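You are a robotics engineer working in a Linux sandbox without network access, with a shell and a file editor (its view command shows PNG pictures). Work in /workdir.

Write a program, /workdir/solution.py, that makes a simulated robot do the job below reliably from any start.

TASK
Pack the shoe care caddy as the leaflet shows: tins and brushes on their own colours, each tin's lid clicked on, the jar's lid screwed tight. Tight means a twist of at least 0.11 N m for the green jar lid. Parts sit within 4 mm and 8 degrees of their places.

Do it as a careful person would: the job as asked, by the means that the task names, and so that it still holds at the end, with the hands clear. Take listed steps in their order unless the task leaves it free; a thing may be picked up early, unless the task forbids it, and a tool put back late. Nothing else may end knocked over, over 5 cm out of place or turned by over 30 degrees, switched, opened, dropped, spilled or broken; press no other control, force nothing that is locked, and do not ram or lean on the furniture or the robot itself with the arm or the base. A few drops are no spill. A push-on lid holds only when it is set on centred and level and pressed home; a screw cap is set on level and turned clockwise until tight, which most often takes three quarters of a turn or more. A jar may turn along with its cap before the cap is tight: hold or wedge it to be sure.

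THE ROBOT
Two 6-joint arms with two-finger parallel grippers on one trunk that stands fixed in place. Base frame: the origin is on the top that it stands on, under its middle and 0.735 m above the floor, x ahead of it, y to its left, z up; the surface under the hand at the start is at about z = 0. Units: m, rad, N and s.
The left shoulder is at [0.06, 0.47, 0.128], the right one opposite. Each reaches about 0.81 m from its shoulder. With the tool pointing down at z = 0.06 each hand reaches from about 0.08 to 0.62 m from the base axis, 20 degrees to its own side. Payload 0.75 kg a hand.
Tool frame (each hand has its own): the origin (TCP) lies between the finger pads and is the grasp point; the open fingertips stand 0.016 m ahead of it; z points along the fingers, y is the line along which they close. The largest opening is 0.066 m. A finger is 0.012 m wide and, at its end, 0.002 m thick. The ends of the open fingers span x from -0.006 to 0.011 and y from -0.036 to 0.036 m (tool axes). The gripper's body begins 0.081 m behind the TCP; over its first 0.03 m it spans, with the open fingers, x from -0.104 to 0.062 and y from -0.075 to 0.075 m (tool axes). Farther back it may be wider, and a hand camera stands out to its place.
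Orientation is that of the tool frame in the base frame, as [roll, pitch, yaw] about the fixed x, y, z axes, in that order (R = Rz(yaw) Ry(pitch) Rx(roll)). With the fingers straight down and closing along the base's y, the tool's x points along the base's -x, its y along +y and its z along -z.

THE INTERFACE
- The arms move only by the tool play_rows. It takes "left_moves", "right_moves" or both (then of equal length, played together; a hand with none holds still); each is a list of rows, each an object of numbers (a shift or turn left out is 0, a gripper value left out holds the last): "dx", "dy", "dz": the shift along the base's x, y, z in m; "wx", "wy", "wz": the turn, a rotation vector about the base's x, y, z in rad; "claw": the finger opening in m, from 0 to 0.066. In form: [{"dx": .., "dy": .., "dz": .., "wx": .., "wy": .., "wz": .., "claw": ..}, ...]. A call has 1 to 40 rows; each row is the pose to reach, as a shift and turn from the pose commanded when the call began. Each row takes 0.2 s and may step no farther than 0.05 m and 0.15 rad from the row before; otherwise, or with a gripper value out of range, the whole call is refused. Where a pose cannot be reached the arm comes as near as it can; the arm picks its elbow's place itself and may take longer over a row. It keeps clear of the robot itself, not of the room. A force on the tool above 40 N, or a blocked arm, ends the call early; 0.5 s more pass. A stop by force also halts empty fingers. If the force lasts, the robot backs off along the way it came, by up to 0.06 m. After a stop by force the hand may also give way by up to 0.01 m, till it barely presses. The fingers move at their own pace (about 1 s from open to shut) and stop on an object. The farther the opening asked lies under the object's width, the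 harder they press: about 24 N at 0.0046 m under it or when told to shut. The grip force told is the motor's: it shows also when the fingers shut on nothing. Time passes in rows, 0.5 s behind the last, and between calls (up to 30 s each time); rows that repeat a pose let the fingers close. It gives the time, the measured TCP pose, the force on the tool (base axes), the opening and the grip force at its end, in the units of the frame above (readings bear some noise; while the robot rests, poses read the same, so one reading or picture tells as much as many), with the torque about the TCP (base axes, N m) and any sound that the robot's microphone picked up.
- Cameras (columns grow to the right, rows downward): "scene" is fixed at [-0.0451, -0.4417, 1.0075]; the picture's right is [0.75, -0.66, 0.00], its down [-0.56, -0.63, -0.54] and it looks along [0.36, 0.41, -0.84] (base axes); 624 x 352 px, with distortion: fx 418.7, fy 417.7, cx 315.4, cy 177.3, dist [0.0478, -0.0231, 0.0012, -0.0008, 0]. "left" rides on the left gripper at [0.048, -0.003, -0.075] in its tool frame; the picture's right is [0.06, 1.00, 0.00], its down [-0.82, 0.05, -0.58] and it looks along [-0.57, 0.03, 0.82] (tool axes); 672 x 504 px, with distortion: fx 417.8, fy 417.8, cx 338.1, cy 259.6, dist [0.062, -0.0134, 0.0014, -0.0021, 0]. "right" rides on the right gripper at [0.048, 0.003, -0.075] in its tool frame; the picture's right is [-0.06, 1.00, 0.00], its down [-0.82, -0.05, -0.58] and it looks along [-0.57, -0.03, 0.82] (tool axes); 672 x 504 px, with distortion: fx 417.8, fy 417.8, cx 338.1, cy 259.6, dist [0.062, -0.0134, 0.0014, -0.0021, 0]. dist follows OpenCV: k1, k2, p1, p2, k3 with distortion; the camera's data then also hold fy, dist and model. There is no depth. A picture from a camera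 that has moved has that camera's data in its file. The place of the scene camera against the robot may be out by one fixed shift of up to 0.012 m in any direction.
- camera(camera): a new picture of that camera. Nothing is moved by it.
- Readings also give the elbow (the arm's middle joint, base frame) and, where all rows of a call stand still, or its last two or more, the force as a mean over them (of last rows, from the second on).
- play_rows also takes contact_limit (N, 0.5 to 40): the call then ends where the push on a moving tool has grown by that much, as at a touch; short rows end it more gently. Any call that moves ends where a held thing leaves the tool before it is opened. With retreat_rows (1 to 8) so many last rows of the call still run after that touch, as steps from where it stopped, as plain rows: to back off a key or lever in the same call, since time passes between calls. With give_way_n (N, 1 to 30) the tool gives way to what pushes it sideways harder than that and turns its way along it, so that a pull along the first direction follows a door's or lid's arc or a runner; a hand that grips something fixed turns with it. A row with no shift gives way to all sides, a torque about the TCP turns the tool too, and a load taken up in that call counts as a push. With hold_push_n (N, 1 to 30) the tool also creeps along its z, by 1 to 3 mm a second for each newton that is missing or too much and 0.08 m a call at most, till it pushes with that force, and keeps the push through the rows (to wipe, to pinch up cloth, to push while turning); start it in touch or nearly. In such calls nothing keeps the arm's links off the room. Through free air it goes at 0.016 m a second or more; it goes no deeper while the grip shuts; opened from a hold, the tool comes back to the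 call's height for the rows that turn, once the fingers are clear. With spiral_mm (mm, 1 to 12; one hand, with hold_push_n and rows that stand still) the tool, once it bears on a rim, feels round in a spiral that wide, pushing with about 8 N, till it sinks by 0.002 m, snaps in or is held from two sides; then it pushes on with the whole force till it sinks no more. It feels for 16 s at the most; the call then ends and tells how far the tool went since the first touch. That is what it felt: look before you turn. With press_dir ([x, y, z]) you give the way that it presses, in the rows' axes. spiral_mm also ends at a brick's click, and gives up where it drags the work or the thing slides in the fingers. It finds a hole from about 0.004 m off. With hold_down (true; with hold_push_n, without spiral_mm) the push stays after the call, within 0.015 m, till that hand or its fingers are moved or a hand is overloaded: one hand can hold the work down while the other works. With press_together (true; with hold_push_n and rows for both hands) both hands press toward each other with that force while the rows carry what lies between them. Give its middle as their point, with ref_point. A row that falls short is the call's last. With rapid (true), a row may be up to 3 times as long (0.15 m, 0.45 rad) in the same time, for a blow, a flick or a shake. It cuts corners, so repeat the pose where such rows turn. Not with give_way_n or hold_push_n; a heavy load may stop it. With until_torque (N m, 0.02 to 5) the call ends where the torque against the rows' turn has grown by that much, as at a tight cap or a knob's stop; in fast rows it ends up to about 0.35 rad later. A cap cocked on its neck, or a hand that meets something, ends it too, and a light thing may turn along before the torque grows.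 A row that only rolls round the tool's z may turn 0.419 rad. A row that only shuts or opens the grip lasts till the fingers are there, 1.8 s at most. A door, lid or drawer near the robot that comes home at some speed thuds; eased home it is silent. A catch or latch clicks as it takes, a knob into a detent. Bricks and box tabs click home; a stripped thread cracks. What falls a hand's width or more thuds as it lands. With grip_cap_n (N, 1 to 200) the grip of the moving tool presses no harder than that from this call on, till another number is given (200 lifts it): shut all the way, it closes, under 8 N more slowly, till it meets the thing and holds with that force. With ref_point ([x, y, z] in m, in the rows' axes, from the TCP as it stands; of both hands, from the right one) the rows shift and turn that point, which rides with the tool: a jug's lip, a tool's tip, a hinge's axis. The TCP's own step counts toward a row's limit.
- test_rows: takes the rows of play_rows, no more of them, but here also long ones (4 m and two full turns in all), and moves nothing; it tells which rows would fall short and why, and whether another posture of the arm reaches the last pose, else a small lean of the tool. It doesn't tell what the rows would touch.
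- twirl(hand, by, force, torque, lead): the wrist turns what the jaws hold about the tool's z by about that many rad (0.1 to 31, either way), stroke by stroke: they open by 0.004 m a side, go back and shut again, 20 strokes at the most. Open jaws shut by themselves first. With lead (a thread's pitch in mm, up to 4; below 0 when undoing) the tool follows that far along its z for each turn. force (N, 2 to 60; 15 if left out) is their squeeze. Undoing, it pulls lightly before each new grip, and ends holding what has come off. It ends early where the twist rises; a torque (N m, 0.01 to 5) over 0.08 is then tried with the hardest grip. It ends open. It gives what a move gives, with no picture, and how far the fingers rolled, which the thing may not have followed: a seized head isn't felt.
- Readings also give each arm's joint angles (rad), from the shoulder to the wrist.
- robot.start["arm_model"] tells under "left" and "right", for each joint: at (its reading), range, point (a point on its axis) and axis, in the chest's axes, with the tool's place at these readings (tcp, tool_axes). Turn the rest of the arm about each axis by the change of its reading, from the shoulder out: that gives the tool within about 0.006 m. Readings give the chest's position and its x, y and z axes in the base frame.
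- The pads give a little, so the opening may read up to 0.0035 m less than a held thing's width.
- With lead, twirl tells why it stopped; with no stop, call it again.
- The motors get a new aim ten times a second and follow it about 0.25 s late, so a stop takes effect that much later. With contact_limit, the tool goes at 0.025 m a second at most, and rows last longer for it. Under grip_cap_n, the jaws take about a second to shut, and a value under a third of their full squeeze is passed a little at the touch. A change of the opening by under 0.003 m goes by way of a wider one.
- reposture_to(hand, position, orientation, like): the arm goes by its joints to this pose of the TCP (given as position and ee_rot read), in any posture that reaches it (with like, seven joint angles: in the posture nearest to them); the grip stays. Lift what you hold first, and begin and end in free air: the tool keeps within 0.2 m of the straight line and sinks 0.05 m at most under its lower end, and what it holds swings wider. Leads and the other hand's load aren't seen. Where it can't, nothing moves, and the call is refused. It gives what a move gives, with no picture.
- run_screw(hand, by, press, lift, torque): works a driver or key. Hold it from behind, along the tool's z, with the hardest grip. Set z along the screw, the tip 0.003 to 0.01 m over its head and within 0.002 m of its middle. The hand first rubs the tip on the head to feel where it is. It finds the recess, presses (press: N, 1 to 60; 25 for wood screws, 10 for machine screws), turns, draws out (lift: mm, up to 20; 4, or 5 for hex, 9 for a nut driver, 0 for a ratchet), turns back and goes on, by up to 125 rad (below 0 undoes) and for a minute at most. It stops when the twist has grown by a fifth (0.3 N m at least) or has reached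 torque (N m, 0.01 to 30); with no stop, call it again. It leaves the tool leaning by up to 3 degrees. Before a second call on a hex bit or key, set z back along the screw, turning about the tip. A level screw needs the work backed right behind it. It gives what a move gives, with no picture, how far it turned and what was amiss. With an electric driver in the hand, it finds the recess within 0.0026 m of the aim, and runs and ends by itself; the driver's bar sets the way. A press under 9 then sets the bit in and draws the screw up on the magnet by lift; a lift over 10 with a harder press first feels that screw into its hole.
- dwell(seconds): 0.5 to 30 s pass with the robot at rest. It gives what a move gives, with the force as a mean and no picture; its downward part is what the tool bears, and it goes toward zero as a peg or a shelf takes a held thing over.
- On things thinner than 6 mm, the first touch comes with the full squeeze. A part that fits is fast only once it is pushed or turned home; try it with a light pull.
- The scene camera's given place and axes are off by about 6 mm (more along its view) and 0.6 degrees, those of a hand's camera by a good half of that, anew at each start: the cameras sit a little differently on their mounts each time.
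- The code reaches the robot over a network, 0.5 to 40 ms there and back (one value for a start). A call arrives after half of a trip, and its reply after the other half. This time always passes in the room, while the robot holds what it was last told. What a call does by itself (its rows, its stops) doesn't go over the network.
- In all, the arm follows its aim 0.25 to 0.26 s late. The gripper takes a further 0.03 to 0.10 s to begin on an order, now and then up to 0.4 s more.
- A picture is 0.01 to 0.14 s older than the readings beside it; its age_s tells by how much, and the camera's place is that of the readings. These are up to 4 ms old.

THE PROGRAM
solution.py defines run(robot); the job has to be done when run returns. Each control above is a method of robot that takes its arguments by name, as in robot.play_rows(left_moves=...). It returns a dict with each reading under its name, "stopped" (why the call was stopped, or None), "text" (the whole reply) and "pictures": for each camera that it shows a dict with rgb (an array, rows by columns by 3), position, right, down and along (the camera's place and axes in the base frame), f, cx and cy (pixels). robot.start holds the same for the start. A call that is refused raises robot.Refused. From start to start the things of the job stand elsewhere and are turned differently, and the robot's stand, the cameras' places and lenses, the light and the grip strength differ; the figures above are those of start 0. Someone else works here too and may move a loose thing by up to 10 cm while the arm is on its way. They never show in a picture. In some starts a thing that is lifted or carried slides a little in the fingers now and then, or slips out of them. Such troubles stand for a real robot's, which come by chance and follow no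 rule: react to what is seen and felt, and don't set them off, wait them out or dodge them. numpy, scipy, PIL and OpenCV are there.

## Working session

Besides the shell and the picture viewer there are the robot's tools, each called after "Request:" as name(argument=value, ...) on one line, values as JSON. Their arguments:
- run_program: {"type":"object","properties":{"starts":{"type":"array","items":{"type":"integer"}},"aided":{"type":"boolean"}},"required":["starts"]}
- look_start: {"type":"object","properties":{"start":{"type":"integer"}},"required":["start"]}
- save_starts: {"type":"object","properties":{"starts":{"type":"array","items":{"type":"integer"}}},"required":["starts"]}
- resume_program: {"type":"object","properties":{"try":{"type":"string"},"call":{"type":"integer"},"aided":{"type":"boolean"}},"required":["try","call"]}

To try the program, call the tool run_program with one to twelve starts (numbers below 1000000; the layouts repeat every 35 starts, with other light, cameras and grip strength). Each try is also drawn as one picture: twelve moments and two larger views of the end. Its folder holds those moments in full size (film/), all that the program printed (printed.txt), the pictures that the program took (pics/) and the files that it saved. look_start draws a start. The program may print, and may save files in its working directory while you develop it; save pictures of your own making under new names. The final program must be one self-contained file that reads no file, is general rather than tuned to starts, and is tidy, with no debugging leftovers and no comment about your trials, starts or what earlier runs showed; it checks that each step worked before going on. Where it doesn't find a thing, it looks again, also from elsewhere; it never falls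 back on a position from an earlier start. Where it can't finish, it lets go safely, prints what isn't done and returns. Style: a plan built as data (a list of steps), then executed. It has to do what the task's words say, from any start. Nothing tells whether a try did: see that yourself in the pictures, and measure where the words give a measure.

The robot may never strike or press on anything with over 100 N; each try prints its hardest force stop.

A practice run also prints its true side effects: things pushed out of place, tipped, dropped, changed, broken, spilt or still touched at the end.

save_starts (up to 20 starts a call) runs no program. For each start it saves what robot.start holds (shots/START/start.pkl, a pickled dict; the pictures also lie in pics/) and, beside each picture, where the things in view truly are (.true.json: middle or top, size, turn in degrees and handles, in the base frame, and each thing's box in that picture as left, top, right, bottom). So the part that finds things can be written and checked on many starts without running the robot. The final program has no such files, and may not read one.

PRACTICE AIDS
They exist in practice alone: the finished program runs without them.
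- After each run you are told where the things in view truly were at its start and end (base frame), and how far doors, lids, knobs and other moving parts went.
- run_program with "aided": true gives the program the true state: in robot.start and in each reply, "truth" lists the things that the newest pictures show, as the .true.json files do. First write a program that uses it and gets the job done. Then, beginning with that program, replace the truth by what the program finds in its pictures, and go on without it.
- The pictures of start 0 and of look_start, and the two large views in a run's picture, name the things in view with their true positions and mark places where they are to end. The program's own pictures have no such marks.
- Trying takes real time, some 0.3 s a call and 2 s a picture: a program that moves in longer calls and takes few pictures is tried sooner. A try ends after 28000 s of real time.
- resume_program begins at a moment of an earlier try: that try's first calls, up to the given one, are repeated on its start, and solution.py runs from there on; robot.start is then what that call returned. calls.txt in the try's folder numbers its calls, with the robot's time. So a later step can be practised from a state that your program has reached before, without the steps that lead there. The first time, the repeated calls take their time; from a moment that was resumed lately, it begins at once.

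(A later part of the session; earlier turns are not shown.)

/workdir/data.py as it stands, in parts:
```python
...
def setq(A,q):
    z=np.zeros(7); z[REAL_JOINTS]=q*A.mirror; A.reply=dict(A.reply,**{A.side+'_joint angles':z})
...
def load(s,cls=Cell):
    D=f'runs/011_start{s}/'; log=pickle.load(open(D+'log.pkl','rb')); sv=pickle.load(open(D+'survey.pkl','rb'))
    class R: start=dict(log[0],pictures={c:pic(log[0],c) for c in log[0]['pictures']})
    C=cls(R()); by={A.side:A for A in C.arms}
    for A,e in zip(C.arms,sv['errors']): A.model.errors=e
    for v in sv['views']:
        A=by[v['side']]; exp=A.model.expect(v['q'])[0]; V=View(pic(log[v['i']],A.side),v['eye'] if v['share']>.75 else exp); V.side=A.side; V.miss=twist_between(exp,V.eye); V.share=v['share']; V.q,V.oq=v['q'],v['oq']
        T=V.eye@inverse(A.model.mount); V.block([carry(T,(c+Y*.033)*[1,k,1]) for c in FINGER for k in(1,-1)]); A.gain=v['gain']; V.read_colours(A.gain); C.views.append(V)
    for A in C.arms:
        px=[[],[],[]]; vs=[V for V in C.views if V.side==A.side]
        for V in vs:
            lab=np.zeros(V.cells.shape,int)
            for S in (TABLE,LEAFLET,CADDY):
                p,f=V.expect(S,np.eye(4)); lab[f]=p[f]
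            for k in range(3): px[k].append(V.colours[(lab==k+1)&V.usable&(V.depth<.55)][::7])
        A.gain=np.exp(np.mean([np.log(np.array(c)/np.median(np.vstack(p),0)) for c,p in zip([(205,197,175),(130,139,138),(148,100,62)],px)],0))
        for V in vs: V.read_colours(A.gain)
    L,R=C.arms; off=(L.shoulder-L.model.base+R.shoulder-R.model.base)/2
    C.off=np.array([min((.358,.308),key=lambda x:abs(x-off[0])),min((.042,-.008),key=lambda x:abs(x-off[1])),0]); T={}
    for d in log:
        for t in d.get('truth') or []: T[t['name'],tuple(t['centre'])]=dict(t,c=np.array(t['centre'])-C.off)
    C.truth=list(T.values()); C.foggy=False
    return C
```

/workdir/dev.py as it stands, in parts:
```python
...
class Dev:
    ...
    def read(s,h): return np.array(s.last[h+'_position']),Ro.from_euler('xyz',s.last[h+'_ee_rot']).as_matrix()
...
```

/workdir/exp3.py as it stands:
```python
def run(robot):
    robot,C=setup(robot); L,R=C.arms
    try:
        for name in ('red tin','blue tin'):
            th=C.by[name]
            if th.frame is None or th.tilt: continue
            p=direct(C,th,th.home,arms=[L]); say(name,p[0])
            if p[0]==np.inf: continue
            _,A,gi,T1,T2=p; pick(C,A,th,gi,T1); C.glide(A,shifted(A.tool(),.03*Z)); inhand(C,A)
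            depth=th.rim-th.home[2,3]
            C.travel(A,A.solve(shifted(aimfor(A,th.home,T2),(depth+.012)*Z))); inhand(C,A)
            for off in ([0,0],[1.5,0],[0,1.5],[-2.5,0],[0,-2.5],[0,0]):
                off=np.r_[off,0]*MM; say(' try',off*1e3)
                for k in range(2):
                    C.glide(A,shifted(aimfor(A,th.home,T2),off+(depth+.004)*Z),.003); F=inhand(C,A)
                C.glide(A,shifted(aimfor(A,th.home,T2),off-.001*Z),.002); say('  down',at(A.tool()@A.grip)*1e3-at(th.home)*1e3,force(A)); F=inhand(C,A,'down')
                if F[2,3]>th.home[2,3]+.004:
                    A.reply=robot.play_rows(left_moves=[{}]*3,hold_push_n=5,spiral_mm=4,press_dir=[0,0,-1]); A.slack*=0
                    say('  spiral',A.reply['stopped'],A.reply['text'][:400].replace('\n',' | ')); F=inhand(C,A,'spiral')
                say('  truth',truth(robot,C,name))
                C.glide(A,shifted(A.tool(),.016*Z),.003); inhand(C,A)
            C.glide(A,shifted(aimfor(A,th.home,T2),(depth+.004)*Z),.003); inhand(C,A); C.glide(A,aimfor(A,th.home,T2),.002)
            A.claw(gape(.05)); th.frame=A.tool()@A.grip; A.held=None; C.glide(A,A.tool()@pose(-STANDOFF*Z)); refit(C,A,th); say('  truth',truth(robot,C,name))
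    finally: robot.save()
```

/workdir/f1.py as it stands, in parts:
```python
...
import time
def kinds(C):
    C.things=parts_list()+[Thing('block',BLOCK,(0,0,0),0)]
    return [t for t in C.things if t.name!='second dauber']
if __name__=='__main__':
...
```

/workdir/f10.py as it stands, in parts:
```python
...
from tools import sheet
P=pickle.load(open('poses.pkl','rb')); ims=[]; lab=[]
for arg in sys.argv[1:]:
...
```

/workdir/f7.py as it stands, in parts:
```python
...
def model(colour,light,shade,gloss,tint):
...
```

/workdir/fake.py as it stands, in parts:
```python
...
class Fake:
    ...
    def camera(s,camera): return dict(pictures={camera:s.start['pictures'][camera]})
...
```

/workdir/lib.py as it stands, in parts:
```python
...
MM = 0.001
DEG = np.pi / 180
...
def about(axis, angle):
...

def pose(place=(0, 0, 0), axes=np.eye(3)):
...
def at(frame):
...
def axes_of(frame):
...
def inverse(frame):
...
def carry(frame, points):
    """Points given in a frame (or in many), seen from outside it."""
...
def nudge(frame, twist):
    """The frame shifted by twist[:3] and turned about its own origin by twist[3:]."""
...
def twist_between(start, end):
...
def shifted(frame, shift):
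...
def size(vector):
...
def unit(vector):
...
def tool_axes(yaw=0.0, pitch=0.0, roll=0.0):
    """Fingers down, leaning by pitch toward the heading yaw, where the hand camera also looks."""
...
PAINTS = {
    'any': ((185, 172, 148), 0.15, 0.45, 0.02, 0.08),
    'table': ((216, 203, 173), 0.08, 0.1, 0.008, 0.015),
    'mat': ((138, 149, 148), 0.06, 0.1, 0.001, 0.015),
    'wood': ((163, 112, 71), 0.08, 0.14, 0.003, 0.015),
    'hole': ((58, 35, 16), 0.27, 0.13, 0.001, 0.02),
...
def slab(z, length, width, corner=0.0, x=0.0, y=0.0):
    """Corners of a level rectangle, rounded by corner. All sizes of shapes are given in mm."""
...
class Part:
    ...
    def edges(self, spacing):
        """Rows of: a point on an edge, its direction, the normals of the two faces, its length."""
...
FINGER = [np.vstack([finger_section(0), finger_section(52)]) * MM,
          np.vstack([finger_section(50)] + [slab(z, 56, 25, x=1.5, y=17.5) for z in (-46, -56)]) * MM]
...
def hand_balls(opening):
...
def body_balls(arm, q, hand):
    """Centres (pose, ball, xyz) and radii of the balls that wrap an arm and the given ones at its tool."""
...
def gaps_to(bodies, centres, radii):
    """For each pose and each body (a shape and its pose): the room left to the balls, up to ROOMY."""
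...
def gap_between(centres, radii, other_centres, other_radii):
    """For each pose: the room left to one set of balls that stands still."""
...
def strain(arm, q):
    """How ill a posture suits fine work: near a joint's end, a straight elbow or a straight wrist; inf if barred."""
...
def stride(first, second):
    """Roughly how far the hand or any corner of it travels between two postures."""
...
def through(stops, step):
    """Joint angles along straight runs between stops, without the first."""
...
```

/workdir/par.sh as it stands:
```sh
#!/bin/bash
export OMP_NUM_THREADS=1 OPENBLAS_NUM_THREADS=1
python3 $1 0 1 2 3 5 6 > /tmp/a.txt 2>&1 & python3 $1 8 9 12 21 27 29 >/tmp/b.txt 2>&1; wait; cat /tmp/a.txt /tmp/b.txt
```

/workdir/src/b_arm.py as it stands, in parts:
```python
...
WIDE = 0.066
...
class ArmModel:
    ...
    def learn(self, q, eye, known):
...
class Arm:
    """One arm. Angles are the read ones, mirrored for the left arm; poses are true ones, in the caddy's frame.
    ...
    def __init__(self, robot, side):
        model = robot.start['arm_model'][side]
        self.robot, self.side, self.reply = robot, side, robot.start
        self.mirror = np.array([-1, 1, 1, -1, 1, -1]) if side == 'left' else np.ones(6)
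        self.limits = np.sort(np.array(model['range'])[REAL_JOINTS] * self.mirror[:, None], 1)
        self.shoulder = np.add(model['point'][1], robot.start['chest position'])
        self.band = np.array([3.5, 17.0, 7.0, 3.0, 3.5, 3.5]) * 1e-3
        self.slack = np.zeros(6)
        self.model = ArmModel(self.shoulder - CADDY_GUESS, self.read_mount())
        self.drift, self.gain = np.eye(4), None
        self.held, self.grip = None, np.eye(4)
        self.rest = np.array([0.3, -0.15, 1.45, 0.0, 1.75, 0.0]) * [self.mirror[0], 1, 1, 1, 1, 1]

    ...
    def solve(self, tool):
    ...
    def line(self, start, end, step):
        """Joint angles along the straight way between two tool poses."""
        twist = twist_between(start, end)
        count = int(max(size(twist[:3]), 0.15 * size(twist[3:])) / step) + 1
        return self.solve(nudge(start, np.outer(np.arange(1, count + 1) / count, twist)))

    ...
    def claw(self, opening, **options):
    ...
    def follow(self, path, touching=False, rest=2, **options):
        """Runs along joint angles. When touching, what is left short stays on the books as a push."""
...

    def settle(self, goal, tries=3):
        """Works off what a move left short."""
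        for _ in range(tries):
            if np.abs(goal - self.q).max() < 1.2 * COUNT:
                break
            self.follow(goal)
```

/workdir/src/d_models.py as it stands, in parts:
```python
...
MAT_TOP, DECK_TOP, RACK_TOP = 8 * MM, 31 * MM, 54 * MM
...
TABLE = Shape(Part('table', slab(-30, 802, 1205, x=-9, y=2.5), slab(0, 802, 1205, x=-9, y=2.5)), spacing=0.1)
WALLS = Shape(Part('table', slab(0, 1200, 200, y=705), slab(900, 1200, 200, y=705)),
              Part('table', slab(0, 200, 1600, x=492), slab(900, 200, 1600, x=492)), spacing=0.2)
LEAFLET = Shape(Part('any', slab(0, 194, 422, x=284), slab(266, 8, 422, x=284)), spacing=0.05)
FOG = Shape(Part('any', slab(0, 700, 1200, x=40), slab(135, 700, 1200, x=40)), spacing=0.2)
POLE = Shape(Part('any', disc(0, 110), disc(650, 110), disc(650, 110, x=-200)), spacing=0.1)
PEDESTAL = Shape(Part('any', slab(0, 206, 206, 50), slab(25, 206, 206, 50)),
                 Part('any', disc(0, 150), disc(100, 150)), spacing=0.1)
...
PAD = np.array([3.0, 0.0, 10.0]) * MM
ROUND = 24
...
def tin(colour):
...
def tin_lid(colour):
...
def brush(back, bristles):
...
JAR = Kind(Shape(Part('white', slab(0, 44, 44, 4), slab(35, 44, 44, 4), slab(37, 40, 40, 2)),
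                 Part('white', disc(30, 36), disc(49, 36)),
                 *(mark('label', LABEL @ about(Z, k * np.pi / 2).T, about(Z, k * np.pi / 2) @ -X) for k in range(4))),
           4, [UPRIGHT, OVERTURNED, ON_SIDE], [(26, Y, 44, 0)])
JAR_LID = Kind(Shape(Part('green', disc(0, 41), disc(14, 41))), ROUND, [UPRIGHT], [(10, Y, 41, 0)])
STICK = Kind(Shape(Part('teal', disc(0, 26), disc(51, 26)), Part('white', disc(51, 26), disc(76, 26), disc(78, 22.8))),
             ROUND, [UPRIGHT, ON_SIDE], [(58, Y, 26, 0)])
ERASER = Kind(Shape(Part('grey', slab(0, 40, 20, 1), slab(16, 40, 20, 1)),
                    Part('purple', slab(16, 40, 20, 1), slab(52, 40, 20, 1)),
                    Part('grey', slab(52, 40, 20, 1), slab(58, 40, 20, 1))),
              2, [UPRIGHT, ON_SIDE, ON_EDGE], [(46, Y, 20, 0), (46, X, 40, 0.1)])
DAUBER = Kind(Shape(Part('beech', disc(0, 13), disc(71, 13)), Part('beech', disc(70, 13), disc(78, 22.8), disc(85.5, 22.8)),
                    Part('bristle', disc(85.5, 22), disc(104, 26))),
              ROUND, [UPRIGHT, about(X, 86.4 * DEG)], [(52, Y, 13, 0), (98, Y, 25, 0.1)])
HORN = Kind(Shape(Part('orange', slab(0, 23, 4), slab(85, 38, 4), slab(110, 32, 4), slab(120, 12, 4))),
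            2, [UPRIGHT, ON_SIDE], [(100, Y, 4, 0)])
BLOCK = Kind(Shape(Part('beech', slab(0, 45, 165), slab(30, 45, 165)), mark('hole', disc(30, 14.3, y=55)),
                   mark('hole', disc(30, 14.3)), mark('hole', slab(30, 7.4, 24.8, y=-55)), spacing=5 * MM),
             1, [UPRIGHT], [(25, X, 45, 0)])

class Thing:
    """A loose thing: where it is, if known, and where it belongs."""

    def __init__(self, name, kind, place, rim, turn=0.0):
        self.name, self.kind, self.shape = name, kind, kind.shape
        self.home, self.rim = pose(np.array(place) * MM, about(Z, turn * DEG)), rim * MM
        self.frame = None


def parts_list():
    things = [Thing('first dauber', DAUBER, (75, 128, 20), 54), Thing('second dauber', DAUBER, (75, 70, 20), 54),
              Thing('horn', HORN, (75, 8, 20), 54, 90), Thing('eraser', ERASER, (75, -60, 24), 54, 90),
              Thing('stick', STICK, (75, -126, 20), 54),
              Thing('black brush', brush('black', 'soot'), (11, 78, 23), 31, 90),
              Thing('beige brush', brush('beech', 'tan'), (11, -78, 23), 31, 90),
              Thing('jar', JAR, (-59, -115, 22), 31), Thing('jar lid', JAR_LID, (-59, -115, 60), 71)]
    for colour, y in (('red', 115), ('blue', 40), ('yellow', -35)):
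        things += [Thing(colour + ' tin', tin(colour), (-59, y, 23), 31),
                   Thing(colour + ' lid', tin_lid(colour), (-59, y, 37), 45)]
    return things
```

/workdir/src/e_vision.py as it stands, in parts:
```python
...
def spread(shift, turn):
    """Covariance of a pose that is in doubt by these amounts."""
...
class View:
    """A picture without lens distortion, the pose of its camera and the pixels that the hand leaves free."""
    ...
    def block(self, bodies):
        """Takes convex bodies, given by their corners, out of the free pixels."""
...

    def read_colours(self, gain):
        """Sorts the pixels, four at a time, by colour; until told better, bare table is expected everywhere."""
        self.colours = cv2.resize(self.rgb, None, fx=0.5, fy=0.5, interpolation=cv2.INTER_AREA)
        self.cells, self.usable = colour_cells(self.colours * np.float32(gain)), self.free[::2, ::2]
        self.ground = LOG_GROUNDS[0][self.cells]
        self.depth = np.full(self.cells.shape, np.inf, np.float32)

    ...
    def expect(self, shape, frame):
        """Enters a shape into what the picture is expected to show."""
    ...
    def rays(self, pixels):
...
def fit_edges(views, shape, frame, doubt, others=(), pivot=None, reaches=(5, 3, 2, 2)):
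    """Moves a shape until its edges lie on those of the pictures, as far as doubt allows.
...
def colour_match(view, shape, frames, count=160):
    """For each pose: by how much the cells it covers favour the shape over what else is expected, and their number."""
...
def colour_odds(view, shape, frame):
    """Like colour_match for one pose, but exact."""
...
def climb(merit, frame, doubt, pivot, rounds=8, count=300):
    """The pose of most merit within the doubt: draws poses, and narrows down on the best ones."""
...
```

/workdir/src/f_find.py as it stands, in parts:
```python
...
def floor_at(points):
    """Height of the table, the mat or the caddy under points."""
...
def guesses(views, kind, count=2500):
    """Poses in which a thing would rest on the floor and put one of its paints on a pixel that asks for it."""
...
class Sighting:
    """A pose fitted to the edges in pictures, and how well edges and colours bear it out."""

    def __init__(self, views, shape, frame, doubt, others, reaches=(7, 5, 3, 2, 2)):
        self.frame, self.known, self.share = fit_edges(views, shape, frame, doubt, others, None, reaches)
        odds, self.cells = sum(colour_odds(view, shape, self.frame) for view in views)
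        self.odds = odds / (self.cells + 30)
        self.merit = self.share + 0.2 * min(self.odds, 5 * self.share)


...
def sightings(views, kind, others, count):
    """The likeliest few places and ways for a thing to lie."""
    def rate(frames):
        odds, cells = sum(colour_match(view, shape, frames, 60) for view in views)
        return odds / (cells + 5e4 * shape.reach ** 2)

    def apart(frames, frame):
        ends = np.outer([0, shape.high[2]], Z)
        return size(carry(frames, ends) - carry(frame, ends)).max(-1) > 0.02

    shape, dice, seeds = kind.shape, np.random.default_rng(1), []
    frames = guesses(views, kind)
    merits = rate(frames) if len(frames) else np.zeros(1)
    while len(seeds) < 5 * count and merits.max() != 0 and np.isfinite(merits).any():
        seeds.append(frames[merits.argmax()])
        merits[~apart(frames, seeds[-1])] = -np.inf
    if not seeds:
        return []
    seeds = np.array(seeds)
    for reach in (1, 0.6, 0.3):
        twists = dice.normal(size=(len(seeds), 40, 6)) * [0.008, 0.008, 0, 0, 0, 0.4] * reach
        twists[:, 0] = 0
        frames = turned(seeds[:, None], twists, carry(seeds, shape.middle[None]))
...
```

```bash
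cd /workdir && cat > /tmp/ed.py <<'E'
s=open('src/b_arm.py').read()
a=s.index('    def settle(')
s=s[:a]+'''    def inch(self, point, shift, **options):
        """Shifts a point that rides with the tool by a few mm, with those three joints that move most finely."""
        q, joints, step = self.q, [1, 3, 4], np.zeros(6)
        slopes = (carry(self.tool(q + 1e-4 * np.eye(6)[joints]) @ inverse(self.tool()), point[None])[:, 0] - point) / 1e-4
        step[joints] = np.linalg.solve(slopes @ slopes.T + 0.025 ** 2 * np.eye(3), slopes @ shift)
        return self.follow(q + np.outer([0.25, 0.5, 0.75, 1], step), **options)
'''
s=s.replace("count = int(max(size(twist[:3]), 0.15 * size(twist[3:])) / step) + 1","count = int(max(size(twist[:3]), 0.15 * size(twist[3:])) / step) + 3")
open('src/b_arm.py','w').write(s)

s=open('src/f_find.py').read()
s=s.replace("    frames = guesses(views, kind)\n","""    frames = guesses(views, kind)
    for other, place in others:
        frames = frames[other.height(carry(inverse(place) @ frames, shape.middle[None])[:, 0]) > 0]
""")
open('src/f_find.py','w').write(s)

s=open('src/d_models.py').read()
a=s.index('class Thing:')
s=s[:a]+'''class Thing:
    """A loose thing: where it is, if known, and where it belongs: in a pocket with this rim, or on another thing."""

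    def __init__(self, name, kind, place=(0, 0, 0), rim=0, turn=0, under=None):
        self.name, self.kind, self.shape, self.under = name, kind, kind.shape, under
        self.place, self.depth = pose(np.array(place) * MM, about(Z, turn * DEG)), (rim - place[2]) * MM
        self.frame, self.last_seen, self.packed = None, None, False

    @property
    def home(self):
        if self.under is None or not self.under.packed:
            return self.place
        return shifted(self.place, (at(self.under.frame) - at(self.place)) * [1, 1, 0])

    def lose(self):
        self.frame, self.last_seen, self.packed = None, at(self.frame), False


def parts_list():
    jar = Thing('jar', JAR, (-59, -115, 22), 31)
    things = [Thing('block', BLOCK),
              Thing('first dauber', DAUBER, (75, 128, 20), 54), Thing('second dauber', DAUBER, (75, 70, 20), 54),
              Thing('horn', HORN, (75, 8, 20), 54, 90), Thing('eraser', ERASER, (75, -60, 24), 54, 90),
              Thing('stick', STICK, (75, -126, 20), 54),
              Thing('black brush', brush('black', 'soot'), (11, 78, 22), 31, 90),
              Thing('beige brush', brush('beech', 'tan'), (11, -78, 22), 31, 90),
              jar, Thing('jar lid', JAR_LID, (-59, -115, 62), 71, under=jar)]
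    for colour, y in (('red', 115), ('blue', 40), ('yellow', -35)):
        things.append(Thing(colour + ' tin', tin(colour), (-59, y, 22), 31))
        things.append(Thing(colour + ' lid', tin_lid(colour), (-59, y, 37), 44, under=things[-1]))
    return things
'''
open('src/d_models.py','w').write(s)
E
python3 /tmp/ed.py
cat > src/g_cell.py <<'E'
# ---------------------------------------------------------------- the work cell

class Trouble(Exception):
    """A step did not go as meant; it may be tried anew."""


# Sights for the right hand, mirrored for the left: x and y of the aim (mm), distance (m), heading and tilt (degrees).
SURVEY = [(0, 0, 0.38, 20, 30), (0, 0, 0.33, 90, 30), (0, -80, 0.3, -20, 25), (0, -50, 0.3, 50, 50),
          (-120, -100, 0.3, 130, 25), (0, -200, 0.36, -70, 25), (130, -50, 0.3, 60, 25), (-110, -400, 0.37, 0, 10),
          (170, -400, 0.36, 0, 25), (-90, -420, 0.36, -115, 30), (-200, -120, 0.34, 40, 5), (120, -370, 0.33, -60, 20)]
SWEEP = [(x, y, 0.28, heading, 20) for x, heading in ((-280, 120), (-120, -90), (60, -40), (240, 0))
         for y in (-70, -260, -450) if x < 200 or y < -100]


class Cell:
    """The two arms, what is known of the room around them, and moving and looking in it."""

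    def __init__(self, robot):
        self.robot = robot
        self.arms = [Arm(robot, side) for side in ('left', 'right')]
        self.things, self.views = parts_list(), []

    def other(self, arm):
        return self.arms[arm is self.arms[0]]

    def furniture(self):
        feet = [arm.model.base * [1, 1, 0] for arm in self.arms]
        return [(shape, np.eye(4)) for shape in (TABLE, WALLS, LEAFLET, CADDY)] \
            + [(POLE, pose(np.mean(feet, 0) - 0.06 * X))] + [(PEDESTAL, pose(foot)) for foot in feet]

    def standing(self, without=None):
        return [(thing.shape, thing.frame) for thing in self.things if thing.frame is not None and thing is not without]

    def screens(self, without=None):
        """What may hide a thing."""
        return [(LEAFLET, np.eye(4)), (CADDY, pose(-0.5 * MM * Z))] + self.standing(without)

    def missing(self):
        return [thing for thing in self.things if thing.frame is None and all(arm.held is not thing for arm in self.arms)]

    def fog(self):
        """The layer in which a loose thing may stand where it is not known to."""
        held = [arm.held for arm in self.arms]
        tops = [thing.shape.high[2] for thing in self.things[1:] if not thing.packed and thing not in held]
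        return FOG, pose((max(tops, default=0) + MAT_TOP) * Z)

    # ------------------------------------------------------------ moving

    def gaps(self, arm, q, hand, without=None, extra=()):
        """Room left at each posture: to each body and, last, to the other arm."""
        centres, radii = body_balls(arm, q, hand)
        other = self.other(arm)
        other_centres, other_radii = body_balls(other, other.q, hand_balls(WIDE))
        return np.c_[gaps_to(self.furniture() + self.standing(without) + list(extra), centres, radii),
                     gap_between(centres, radii, other_centres[0], other_radii)]

    def route(self, arm, goal, hand):
        """A clear way by the joints to a posture: up, across above the fog, and down; None if there is none."""
        start = arm.q
        needed = np.minimum(self.gaps(arm, [start, goal], hand) - 2 * MM, 0.02)

        def clear(path):
            past = np.minimum(stride(path[:, None], np.array([start, goal])), 0.1)
            least = (needed + 0.15 * np.maximum(past - 0.02, 0)[..., None]).min(1)
            return (self.gaps(arm, path, hand) >= np.minimum(least, 0.018)).all()

        def ways_out(q):
            tool = arm.tool(q)
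            ways = [[q], [q, q - [0, 0.2, 0, 0, 0, 0]], [q, q - [0, 0.3, 0.25, 0, 0, 0]]]
            ways += [[q, *arm.line(tool, shifted(tool, rise * Z), 0.05)] for rise in (0.03, 0.06, 0.1, 0.15)]
            ways += [way + [end] for way in ways[::2] for end in (np.r_[q[0], arm.rest[1:]], arm.rest)]
            return [way for way in ways if np.isfinite(strain(arm, np.array(way[1:]).reshape(-1, 6))).all()
                    and clear(through([q] + way, 0.01))]

        ups, downs = ways_out(start), ways_out(goal)
        pairs = sorted(((up, down[::-1]) for up in ups for down in downs),
                       key=lambda pair: stride(np.vstack(pair)[1:], np.vstack(pair)[:-1]).sum())
        for up, down in pairs:
            across = through([up[-1], down[0]], 0.012)
            if (len(across) < 4 or gaps_to([self.fog()], *body_balls(arm, across, hand)).min() > 0.01) and clear(across):
                return through(up + down, 0.03)
        return None

    def hand(self, arm, opening=None):
        """Balls round the gripper and what it holds."""
        hand, thing = hand_balls(arm.opening if opening is None else opening), arm.held
        if thing is None:
            return hand
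        points = carry(arm.grip, thing.shape.edges[::len(thing.shape.edges) // 80 + 1, :3])
        return np.vstack([hand, np.c_[points, np.full(len(points), MM)]])

    def travel(self, arm, goal, claw=None):
        path = self.route(arm, goal, self.hand(arm, max(claw or 0, arm.opening))) if np.isfinite(goal).all() else None
        if path is None:
            raise Trouble('no clear way')
        arm.drift = np.eye(4)
        stopped = arm.follow(path, claw=claw)
        if stopped:
            raise Trouble(stopped)

    def glide(self, arm, tool, step=6 * MM, **options):
        """Moves the tool along a straight line."""
        path = arm.line(arm.tool(), tool, step)
        stopped = arm.follow(path, **options) if np.isfinite(path).all() else 'out of reach'
        if stopped:
            raise Trouble(stopped)

    def park(self, arm):
        if stride(arm.q, arm.rest) > 0.03:
            self.travel(arm, arm.rest)

    # ------------------------------------------------------------ looking

    def vantage(self, arm, target, distance, heading, tilt):
        """A free posture from which the hand camera sees the target about as wished; None if there is none."""
        grid = np.mgrid[-9:9, -2:3, -1:3].reshape(3, -1).T
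        headings, tilts = (heading + 20 * grid[:, 0]) * DEG, (tilt + 10 * grid[:, 1]) * DEG
        ray = axes_of(arm.model.mount) @ unit([0, -0.12, 1])
        axes = tool_axes(headings, tilts - np.arctan2(-ray[0], ray[2]))
        offsets = at(arm.model.mount) + np.outer(distance + 0.04 * grid[:, 2], ray)
        q = arm.solve(pose(target - np.einsum('nij,nj->ni', axes, offsets), axes))
        cost = strain(arm, q) + grid ** 2 @ [0.25, 0.3, 0.3]
        order = np.argsort(cost)[:max(np.isfinite(cost).sum(), 1)]
        extra = [self.fog()] if self.missing() else []
        free = order[self.gaps(arm, np.nan_to_num(q[order]), hand_balls(WIDE), extra=extra).min(1) > 0.02]
        return q[free[0]] if len(free) and np.isfinite(cost[free[0]]) else None

    def snap(self, arm):
        """Takes a picture, and learns from the caddy in it where the camera is."""
        picture = self.robot.camera(camera=arm.side)['pictures'][arm.side]
        expected, doubt = arm.model.expect(arm.q)
        view = View(picture, expected)
        tool = expected @ inverse(arm.model.mount)
        view.block([carry(tool, (corners + Y * arm.opening / 2) * [1, side, 1]) for corners in FINGER for side in (1, -1)])
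        if arm.gain is None:
            arm.gain = view.first_gain()
        view.read_colours(arm.gain)
        slopes = view.slopes(np.tile(view.rays(view.centre) * 0.3 + at(expected), (2, 1)), np.eye(2), at(expected))
        blur = np.sqrt(np.trace(slopes @ doubt @ slopes.T))
        others = self.standing() + ([(arm.held.shape, tool @ arm.grip)] if arm.held else [])
        for attempt in range(4 if blur > 4 else 1):
            frame = np.eye(4)
            if blur > 4:
                frame = climb(lambda frames: colour_match(view, CADDY, frames, 1500)[0], frame, doubt * (1 + attempt),
                              at(expected), 12, 200)[1]
            frame, known, share = fit_edges([view], CADDY, frame, 2 * doubt, others, at(expected),
                                            (12, 8, 8, 5, 3, 2, 2)[2 * (blur < 2):])
            if share > 0.75:
                view.eye = inverse(frame) @ expected
                arm.model.learn(arm.q, view.eye, known)
                break
        view.arm, view.share = arm, share
        arm.drift = view.eye @ inverse(arm.model.expect(arm.q)[0])
        return view

    def look(self, arm, without=None):
        """A view with all known things but one entered; those that have plainly left their place are given up."""
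        view = self.snap(arm)
        for body in self.furniture():
            view.expect(*body)
        known = [thing for thing in self.things if thing.frame is not None and thing is not without]
        for thing in sorted(known, key=lambda thing: size(at(thing.frame) - at(view.eye))):
            odds, cells = colour_odds(view, thing.shape, thing.frame)
            if not (thing.packed or arm.held or without) and cells > 1.5e5 * thing.shape.reach ** 2 and odds < -0.8 * cells:
                thing.lose()
            else:
                view.expect(thing.shape, thing.frame)
        return view

    def inspect(self, sights):
        """Views from these sights (arm, target, distance, heading, tilt), as far as they can be had."""
        views = []
        for arm, *sight in sights:
            self.park(self.other(arm))
            q = self.vantage(arm, *sight)
            if q is not None and self.route(arm, q, hand_balls(WIDE)) is not None:
                self.travel(arm, q, WIDE)
                views.append(self.look(arm))
        return views

    def tour(self, sights):
        return self.inspect([(arm, np.array([x, y * side, 30]) * MM, distance, heading * side, tilt)
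                             for arm, side in zip(self.arms, (-1, 1)) for x, y, distance, heading, tilt in sights])

    def around(self, place, distance, turns):
        """Views of a place from several sides, by the nearer arm."""
        arm = min(self.arms, key=lambda arm: size(place - arm.model.base))
        heading = np.arctan2(*(place - arm.model.base)[1::-1]) / DEG
        return self.inspect([(arm, place, distance, heading + turn, 25) for turn in turns])

    def survey(self):
        """Gets to know both arms and their cameras' colours, and takes first views of the whole table."""
        views = self.tour(SURVEY)
        for arm in self.arms:
            own = [view for view in views if view.arm is arm]
            if len(arm.model.sights) < 4:
                raise Trouble('the caddy is not in sight')
            arm.gain = matched_gain(own)
            for view in own:
                view.read_colours(arm.gain)
                for body in self.furniture():
                    view.expect(*body)
        return views

    def recognise(self, views, least, count):
        """Enters the missing things that the views bear out; returns the best doubtful sighting of each kind."""
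        found = [(sighting, kind) for kind in dict.fromkeys(thing.kind for thing in self.missing())
                 for sighting in sightings(views, kind, self.screens(), count)]
        doubtful = {}
        for sighting, kind in sorted(found, key=lambda entry: -entry[0].merit):
            thing = next((thing for thing in self.missing() if thing.kind is kind), None)
            odds = sum(colour_odds(view, kind.shape, sighting.frame)[0] for view in sighting.views)
            if thing is None or odds < 0.6 * sighting.odds * sighting.cells:
                continue
            if sighting.merit < least:
                doubtful.setdefault(kind, sighting)
                continue
            thing.frame = sighting.frame
            for view in views:
                view.expect(thing.shape, thing.frame)
        return [sighting for kind, sighting in doubtful.items() if any(thing.kind is kind for thing in self.missing())]

    def locate(self, views=()):
        """Looks for whatever is missing: where it last was, then all over the table, closer at each hint."""
        views = list(views)
        hints = [thing.last_seen for thing in self.missing() if thing.last_seen is not None]
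        tours = [lambda: [view for hint in hints for view in self.around(hint * [1, 1, 0], 0.32, (-50, 50))],
                 lambda: self.tour(SWEEP), lambda: self.tour(SURVEY)]
        for tour in tours:
            if not self.missing():
                return
            views += tour()
            self.recognise(views, 1.05, 3)
            for sighting in self.recognise(views, 0.9, 4):
                if sighting.merit > 0.4:
                    views += self.around(at(sighting.frame), 0.24, (-60, 40))
            self.recognise(views, 0.75, 6)
E
cat > src/h_pack.py <<'E'
# ---------------------------------------------------------------- handling things

STANDOFF, LIFT, HOVER = 0.045, 0.045, 0.003
RELAY_COST = 0.9


def gape(width):
    """How far the fingers open to go round a width."""
    return min(width + 0.022, WIDE)


def squared(kind, frame):
    """A round thing's pose, turned about its own axis till its y is level."""
    if kind.turns < ROUND or frame[2, 2] > 0.999:
        return frame
    return frame @ pose(axes=about(Z, np.arctan2(frame[2, 1], frame[2, 0])))


def misfit(thing, frame, goal):
    """The shift of a thing's foot and the turn that would bring it to its goal, or to the nearest twin of that."""
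    twists = twist_between(frame, goal @ thing.kind.twins)
    twist = twists[size(twists[:, 3:]).argmin()]
    if thing.kind.turns == ROUND:
        twist[3:] -= (twist[3:] @ goal[:3, 2]) * goal[:3, 2]
    return twist


class Handler(Cell):
    """Plans how a thing gets to its place, takes it and sets it down."""

    def costs(self, arm, thing, frames, lift, grips, widths):
        """What it costs to take or leave a thing at each pose by each grip, and the tool's best pose for that."""
        tools = frames[:, None, None] @ thing.kind.twins[:, None] @ grips
        lean = np.arccos(np.clip(-tools[..., 2, 2], -1, 1))
        cost = np.where((lean < 1.65) & (np.abs(tools[..., 2, 1]) < 0.45), lean ** 2, np.inf)
        cost += np.maximum(tools[..., 2, 0], 0)
        for width in np.unique(widths):
            pick = np.isfinite(cost) & (widths == width)
            if not pick.any():
                continue
            q = arm.solve(np.stack([tools[pick], shifted(tools[pick], lift * Z), tools[pick] @ pose(-STANDOFF * Z)], 1))
            extra = np.where(np.ptp(q, axis=1).max(1) < 0.9, strain(arm, q).max(1), np.inf)
            able = np.isfinite(extra)
            if able.any():
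                gaps = self.gaps(arm, q[able].reshape(-1, 6), hand_balls(gape(width)), thing)
                gaps = gaps.reshape(able.sum(), 3, -1).min(1)
                extra[able] += np.where(gaps.min(1) > 0, 0.5 * (np.maximum(1 - gaps / 0.016, 0) ** 2).sum(1), np.inf)
            cost[pick] += extra
        return cost.min(1), np.take_along_axis(tools, cost.argmin(1)[:, None, :, None, None], 1)[:, 0]

    def spots(self, thing, near, count=9):
        """Poses in which a thing may be put down for a while: on clear, level ground between the arms or near by."""
        shape, kind = thing.shape, thing.kind
        places = np.mgrid[-0.27:0.2:0.015, -0.48:0.48:0.02, 0:1].reshape(3, -1).T
        places[:, 2] = floor_at(places)
        bodies = self.furniture()[1:] + self.standing(thing)
        room = np.min([other.height(carry(inverse(frame), places + height * Z))
                       for other, frame in bodies if other is not CADDY for height in (0.005, 0.025)]
                      + [part.height(places * [1, 1, 0] + 0.028 * Z) for part in CADDY.solids[1:]], 0)
        brink = np.abs(size(np.abs(places - [0.009, 0, 0])[:, :2].__sub__([0.16, 0.44]).clip(0))
                       + (np.abs(places - [0.009, 0, 0])[:, :2] - [0.16, 0.44]).max(1).clip(None, 0))
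        frames = []
        for rest in kind.rests[kind.rests[:, 2, 2] > -0.5]:
            body = (shape.corners - shape.middle) @ rest.T
            span, foot = (size(part[:, :2]).max() for part in (body, body[body[:, 2] < body[:, 2].min() + 3 * MM]))
            cost = np.where((room > span + 0.01) & (brink > foot + 0.006), -4 * np.minimum(room - span, 0.06), np.inf)
            cost += np.minimum(np.abs(places[:, 1]), 0.1 + size(places - near) / 2) + np.abs(places[:, 0] + 0.17) / 3
            yaws = 1 if kind.turns == ROUND and rest[2, 2] > 0.5 else 12 // (kind.turns if rest[2, 2] > 0.5 else 1)
            axes = about(Z, np.arange(yaws) * 30 * DEG) @ rest
            for _ in range(count if yaws < 12 else count // 2):
                if np.isfinite(cost.min()):
                    place = places[cost.argmin()]
                    frames += list(pose(place - body[:, 2].min() * Z - axes @ shape.middle, axes))
                    cost[size(places - place) < 0.06] = np.inf
        return np.array(frames).reshape(-1, 4, 4)

    def first_leg(self, thing):
        """The start of the cheapest way home, direct or with stops: arm, width, the tool's pose, and the stop if any."""
        kind = thing.kind

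        def both(frames, lift):
            parts = [self.costs(arm, thing, frames, lift, kind.grips, kind.widths) for arm in self.arms]
            return np.hstack([cost + kind.costs for cost, _ in parts]), np.hstack([tools for _, tools in parts])

        (take,), (tools,) = both(thing.frame[None], LIFT)
        (leave,), _ = both(thing.home[None], thing.depth + 0.012)
        if thing.under is not None:
            leave += np.tile(np.where(kind.grips[:, 2, 2] < -0.99, 0, 1 if kind is not JAR_LID else np.inf), 2)
        total, stop = take + leave, [None] * len(take)
        spots = self.spots(thing, at(thing.frame)) if (total - take).min() > 0 and total.min() > RELAY_COST + 0.4 else []
        if len(spots):
            stay = both(spots, LIFT)[0]
            onward = leave
            for _ in range(3):
                via = stay + (stay + onward).min(1, keepdims=True) + RELAY_COST
                onward = np.minimum(leave, via.min(0))
            total = take + onward
            stop = [None if leave[grip] <= onward[grip] else spots[via[:, grip].argmin()] for grip in range(len(take))]
        grip = total.argmin()
        if not np.isfinite(total[grip]):
            return None
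        return self.arms[grip // len(kind.grips)], kind.widths[grip % len(kind.grips)], tools[grip], stop[grip], total[grip]

    def refit(self, arm, thing):
        """Looks at a standing thing from close by and corrects its pose; gives it up if it is not there."""
        view, others = self.look(arm, thing), self.screens(thing)
        doubt = spread([3 * MM, 3 * MM, 1.5 * MM], [0.04, 0.04, 0.06])
        seen = Sighting([view], thing.shape, thing.frame, doubt, others, (12, 8, 5, 3, 2))
        if seen.share < 0.65:
            pivot = carry(thing.frame, thing.shape.middle[None])[0]
            frame = climb(lambda frames: colour_match(view, thing.shape, frames, 400)[0], thing.frame, 4 * doubt, pivot)[1]
            again = Sighting([view], thing.shape, frame, doubt, others, (12, 8, 5, 3, 2))
            seen = again if again.merit > seen.merit + 0.05 else seen
        note('refit', thing, view, seen, thing.frame)
        if seen.share < 0.35 or seen.odds < -0.5:
            thing.lose()
            raise Trouble(thing.name + ' is not where it was')
        thing.frame = seen.frame

    def refit_held(self, arm):
        """Looks at the held thing and corrects how it sits in the fingers; returns its pose."""
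        thing = arm.held
        if arm.opening < arm.width - 0.006 or arm.opening < 0.0012:
            raise Trouble(thing.name + ' is not in the fingers')
        view, tool = self.look(arm), arm.tool()
        axes, pivot = np.kron(np.eye(2), axes_of(tool)), carry(tool, PAD[None])[0]
        doubt = axes @ spread([2 * MM, 0.5 * MM, 2 * MM], [0.02, 0.08, 0.02]) @ axes.T
        seen = Sighting([view], thing.shape, tool @ arm.grip, doubt, self.screens(), (16, 10, 7, 5, 3, 2), pivot)
        if seen.share < 0.6:
            wide = axes @ spread([6 * MM, 0.5 * MM, 6 * MM], [0.02, 0.25, 0.02]) @ axes.T
            frame = climb(lambda frames: colour_match(view, thing.shape, frames, 600)[0], tool @ arm.grip, wide, pivot)[1]
            again = Sighting([view], thing.shape, frame, doubt, self.screens(), (16, 10, 7, 5, 3, 2), pivot)
            seen = again if again.merit > seen.merit + 0.05 else seen
        note('held', thing, view, seen, tool @ arm.grip)
        arm.grip = inverse(tool) @ seen.frame
        return seen.frame

    def take(self, arm, thing, width, tool):
        hold = inverse(thing.frame) @ tool
        self.park(self.other(arm))
        self.travel(arm, arm.solve(tool @ pose(-STANDOFF * Z)), gape(width))
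        self.refit(arm, thing)
        change = misfit(thing, tool @ inverse(hold), thing.frame)
        tool = nudge(tool @ inverse(hold), change) @ hold
        if size(change[:3]) > 0.012 or size(change[3:]) > 0.2:
            raise Trouble(thing.name + ' has shifted')
        self.glide(arm, tool @ pose(-0.022 * Z))
        self.glide(arm, tool, 4 * MM)
        for _ in range(2):
            if size(at(tool) - at(arm.tool())) > 1.5 * MM:
                arm.inch(at(arm.tool()), at(tool) - at(arm.tool()))
        note('at grip', twist_between(tool, arm.tool()) * 1e3)
        arm.claw(0)
        slip = twist_between(tool, arm.tool())
        closing = tool[:3, 1]
        centred = nudge(tool, np.r_[(slip[:3] @ closing) * closing, slip[3:] - (slip[3:] @ closing) * closing])
        arm.held, arm.width, arm.grip = thing, width, inverse(arm.tool()) @ centred @ inverse(hold)
        thing.lose()
        note('closed', arm.opening * 1e3, width * 1e3, arm.reply[arm.side + '_grip_force'])
        self.glide(arm, shifted(arm.tool(), LIFT * Z))
        self.refit_held(arm)

    def line_up(self, arm, goal, height, within):
        """Brings the held thing to this height over its goal, in line with it."""
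        thing, frame = arm.held, arm.tool() @ arm.grip
        for attempt in range(6):
            miss = misfit(thing, frame, shifted(goal, height * Z))
            note('line up', miss * 1e3)
            if size(miss[3:]) > 0.025 or size(miss[:2]) > 3 * MM or abs(miss[2]) > 5 * MM:
                self.glide(arm, nudge(frame, miss) @ inverse(arm.grip), 3 * MM)
            elif size(miss[:2]) > within or abs(miss[2]) > 2 * MM:
                arm.inch(at(frame), miss[:3] * [1, 1, abs(miss[2]) > 1.2 * MM])
            else:
                break
            frame = self.refit_held(arm)
        return frame

    def set_down(self, arm, goal, depth):
        """Sets the held thing on its goal, which lies so deep under a rim."""
        thing = arm.held
        (cost,), (tools,) = self.costs(arm, thing, goal[None], depth + 0.012, inverse(arm.grip)[None], np.array([arm.width]))
        if not np.isfinite(cost[0]):
            raise Trouble('the grip does not suit the place')
        self.travel(arm, arm.solve(shifted(tools[0], (depth + 0.018) * Z)))
        self.refit_held(arm)
        for attempt in range(6):
            frame = self.line_up(arm, goal, depth + HOVER, 0.45 * MM if depth else 3 * MM)
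            if depth:
                miss = misfit(thing, frame, shifted(goal, (depth - 4.5 * MM) * Z))
                arm.inch(at(frame), miss[:3], touching=True)
                frame = self.refit_held(arm)
                note('entered', misfit(thing, frame, goal) * 1e3)
            if not depth or frame[2, 3] - goal[2, 3] < depth - 1.5 * MM:
                self.glide(arm, nudge(frame, misfit(thing, frame, shifted(goal, -MM * Z))) @ inverse(arm.grip), 3 * MM,
                           touching=True)
                frame = self.refit_held(arm)
                miss = misfit(thing, frame, goal)
                note('down', miss * 1e3)
                if abs(miss[2]) < 3 * MM or not depth:
                    return
            self.glide(arm, shifted(arm.tool(), (goal[2, 3] + depth + 0.005 - frame[2, 3]) * Z), 3 * MM)
            self.refit_held(arm)
        raise Trouble(thing.name + ' does not go in')

    def let_go(self, arm):
        thing = arm.held
        thing.frame, arm.held = arm.tool() @ arm.grip, None
        arm.claw(gape(arm.width))
        self.glide(arm, arm.tool() @ pose(-STANDOFF * Z))
        self.refit(arm, thing)

    def at_home(self, thing):
        miss = misfit(thing, thing.frame, thing.home)
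        return size(miss[:2]) < 2.5 * MM and abs(miss[2]) < 3 * MM and size(miss[3:]) < 5.5 * DEG
E
cat > /tmp/ed.py <<'E'
s=open('src/f_find.py').read()
s=s.replace("others, reaches=(7, 5, 3, 2, 2)):\n        self.frame, self.known, self.share = fit_edges(views, shape, frame, doubt, others, None, reaches)","others, reaches=(7, 5, 3, 2, 2), pivot=None):\n        self.views = views\n        self.frame, self.known, self.share = fit_edges(views, shape, frame, doubt, others, pivot, reaches)")
s=s.replace("    shape, dice, seeds = kind.shape, np.random.default_rng(1), []\n","    shape, dice, seeds = kind.shape, np.random.default_rng(1), []\n    if not views:\n        return []\n")
s+='''

def matched_gain(views):
    """The factors that bring one camera's colours of table, mat and caddy to those of their paints."""
    samples = {'table': [], 'mat': [], 'wood': []}
    for view in views:
        view.depth[:] = np.inf
        shown = np.zeros(view.cells.shape, int)
        for shape in (TABLE, LEAFLET, CADDY):
            paints, front = view.expect(shape, np.eye(4))
            shown[front] = paints[front]
        for name, colours in samples.items():
            colours.append(view.colours[(shown == list(PAINTS).index(name)) & view.usable & (view.depth < 0.55)][::7])
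    return np.exp(np.mean([np.log(0.935 * np.array(PAINTS[name][0]) / np.median(np.vstack(colours), 0))
                           for name, colours in samples.items()], 0))
'''
open('src/f_find.py','w').write(s)
s=open('src/e_vision.py').read()
s=s.replace("    def read_colours(",'''    def first_gain(self):
        """The factors that make the lighter pixels look like the table."""
        pixels = self.rgb[self.free][::7].astype(float)
        low, high = np.percentile(pixels.sum(1), [82, 95])
        return 0.96 * np.array(PAINTS['table'][0]) / np.median(pixels[(pixels.sum(1) >= low) & (pixels.sum(1) <= high)], 0)

    def read_colours(''')
open('src/e_vision.py','w').write(s)
s=open('src/d_models.py').read()
s=s.replace("slab(0, 700, 1200, x=40), slab(135, 700, 1200, x=40)","slab(-200, 700, 1200, x=40), slab(0, 700, 1200, x=40)")
open('src/d_models.py','w').write(s)
s=open('src/b_arm.py').read()
s=s.replace("self.held, self.grip = None, np.eye(4)","self.held, self.grip, self.width = None, np.eye(4), 0.0")
open('src/b_arm.py','w').write(s)
s=open('data.py').read()
s=s.replace("; C.foggy=False","; C.bodies=C.furniture")
open('data.py','w').write(s)
s=open('f1.py').read()
s=s.replace("    C.things=parts_list()+[Thing('block',BLOCK,(0,0,0),0)]\n","")
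open('f1.py','w').write(s)
E
python3 /tmp/ed.py; ./build.sh
cat > p1.py <<'E'
from data import *
import time
P=pickle.load(open('poses.pkl','rb'))
ORDER=['first dauber','second dauber','horn','eraser','stick','black brush','beige brush','red tin','blue tin','yellow tin','red lid','blue lid','yellow lid','jar','jar lid']
for s in map(int,sys.argv[1:]):
    C=load(s,Handler); by={t.name:t for t in C.things}; t0=time.time(); txt=''
    for A in C.arms: setq(A,A.rest)
    for n,F in P[s]:
        th=by[n] if by[n].frame is None else by['second dauber']; th.frame=F
    for n in ORDER:
        th=by[n]; legs=[]
        for k in range(4):
            th.frame=squared(th.kind,th.frame); p=C.first_leg(th)
            if p is None: legs.append('NONE'); break
            A,w,T,stop,c=p; G=th.home if stop is None else stop; grip=inverse(th.frame)@T
            (c2,),(T2,)=C.costs(A,th,G[None],.03,grip[None],np.array([w]))
            legs.append('%s%.1f(%.0f>%.0f)'%(A.side[0],c,np.arccos(-T[2,2].clip(-1,1))/DEG,np.arccos(-T2[0,2,2].clip(-1,1))/DEG)); th.frame=G
            if stop is None: break
        th.frame=th.home; th.packed=True
        if len(legs)>1 or legs[0]=='NONE' or c>1.2: txt+=' | %s %s'%(n.replace(' dauber',''),' '.join(legs))
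    print(s,'%.0fs'%(time.time()-t0),txt,flush=True)
E
./par.sh p1.py
```

```text
/workdir/lib.py:1337: RuntimeWarning: invalid value encountered in subtract
  spots = self.spots(thing, at(thing.frame)) if (total - take).min() > 0 and total.min() > RELAY_COST + 0.4 else []
0 1s  | second r1.6(45>45) | horn r1.5(45>45) | eraser r3.4(45>45) | black brush NONE | beige brush NONE | jar lid NONE
1 1s  | first NONE | second r1.5(45>45) | horn r1.4(44>45) | eraser r2.4(50>30) | black brush NONE | jar lid NONE
2 1s  | second r1.6(45>45) | horn r1.3(29>30) | stick r2.5(29>60) | black brush NONE | jar lid NONE
3 1s  | first r3.0(60>60) | second r1.5(45>45) | horn r1.5(43>45) | black brush NONE | red lid l1.9(2>15) | jar lid NONE
5 1s  | first r2.8(47>45) | second r1.3(29>30) | black brush NONE | blue lid l1.9(9>15) | jar lid NONE
6 1s  | first r1.6(44>45) | stick NONE | black brush NONE | yellow lid l2.7(22>30) | jar lid NONE
/workdir/lib.py:1337: RuntimeWarning: invalid value encountered in subtract
  spots = self.spots(thing, at(thing.frame)) if (total - take).min() > 0 and total.min() > RELAY_COST + 0.4 else []
8 1s  | first l1.6(45>45) | second r1.5(46>45) | horn r1.4(30>30) | black brush NONE | beige brush r1.3(11>0) | blue lid l1.5(15>0) | jar lid NONE
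9 1s  | first r2.8(60>60) | second r2.5(42>45) | horn r1.4(45>45) | eraser NONE | black brush NONE | yellow lid NONE | jar lid NONE
12 1s  | first l1.7(46>45) | second r1.5(45>45) | eraser r3.3(44>45) | black brush NONE | red lid NONE | blue lid l1.8(2>15) | jar NONE | jar lid NONE
21 1s  | first r2.8(27>60) | second r1.6(45>45) | black brush NONE | jar NONE | jar lid NONE
27 1s  | first r4.3(4>90) | stick r2.7(47>45) | black brush NONE | blue tin l1.6(15>15) | yellow lid NONE | jar lid NONE
29 1s  | first NONE | second r1.5(45>45) | stick r2.7(44>45) | black brush NONE | jar lid l1.4(3>0)
```

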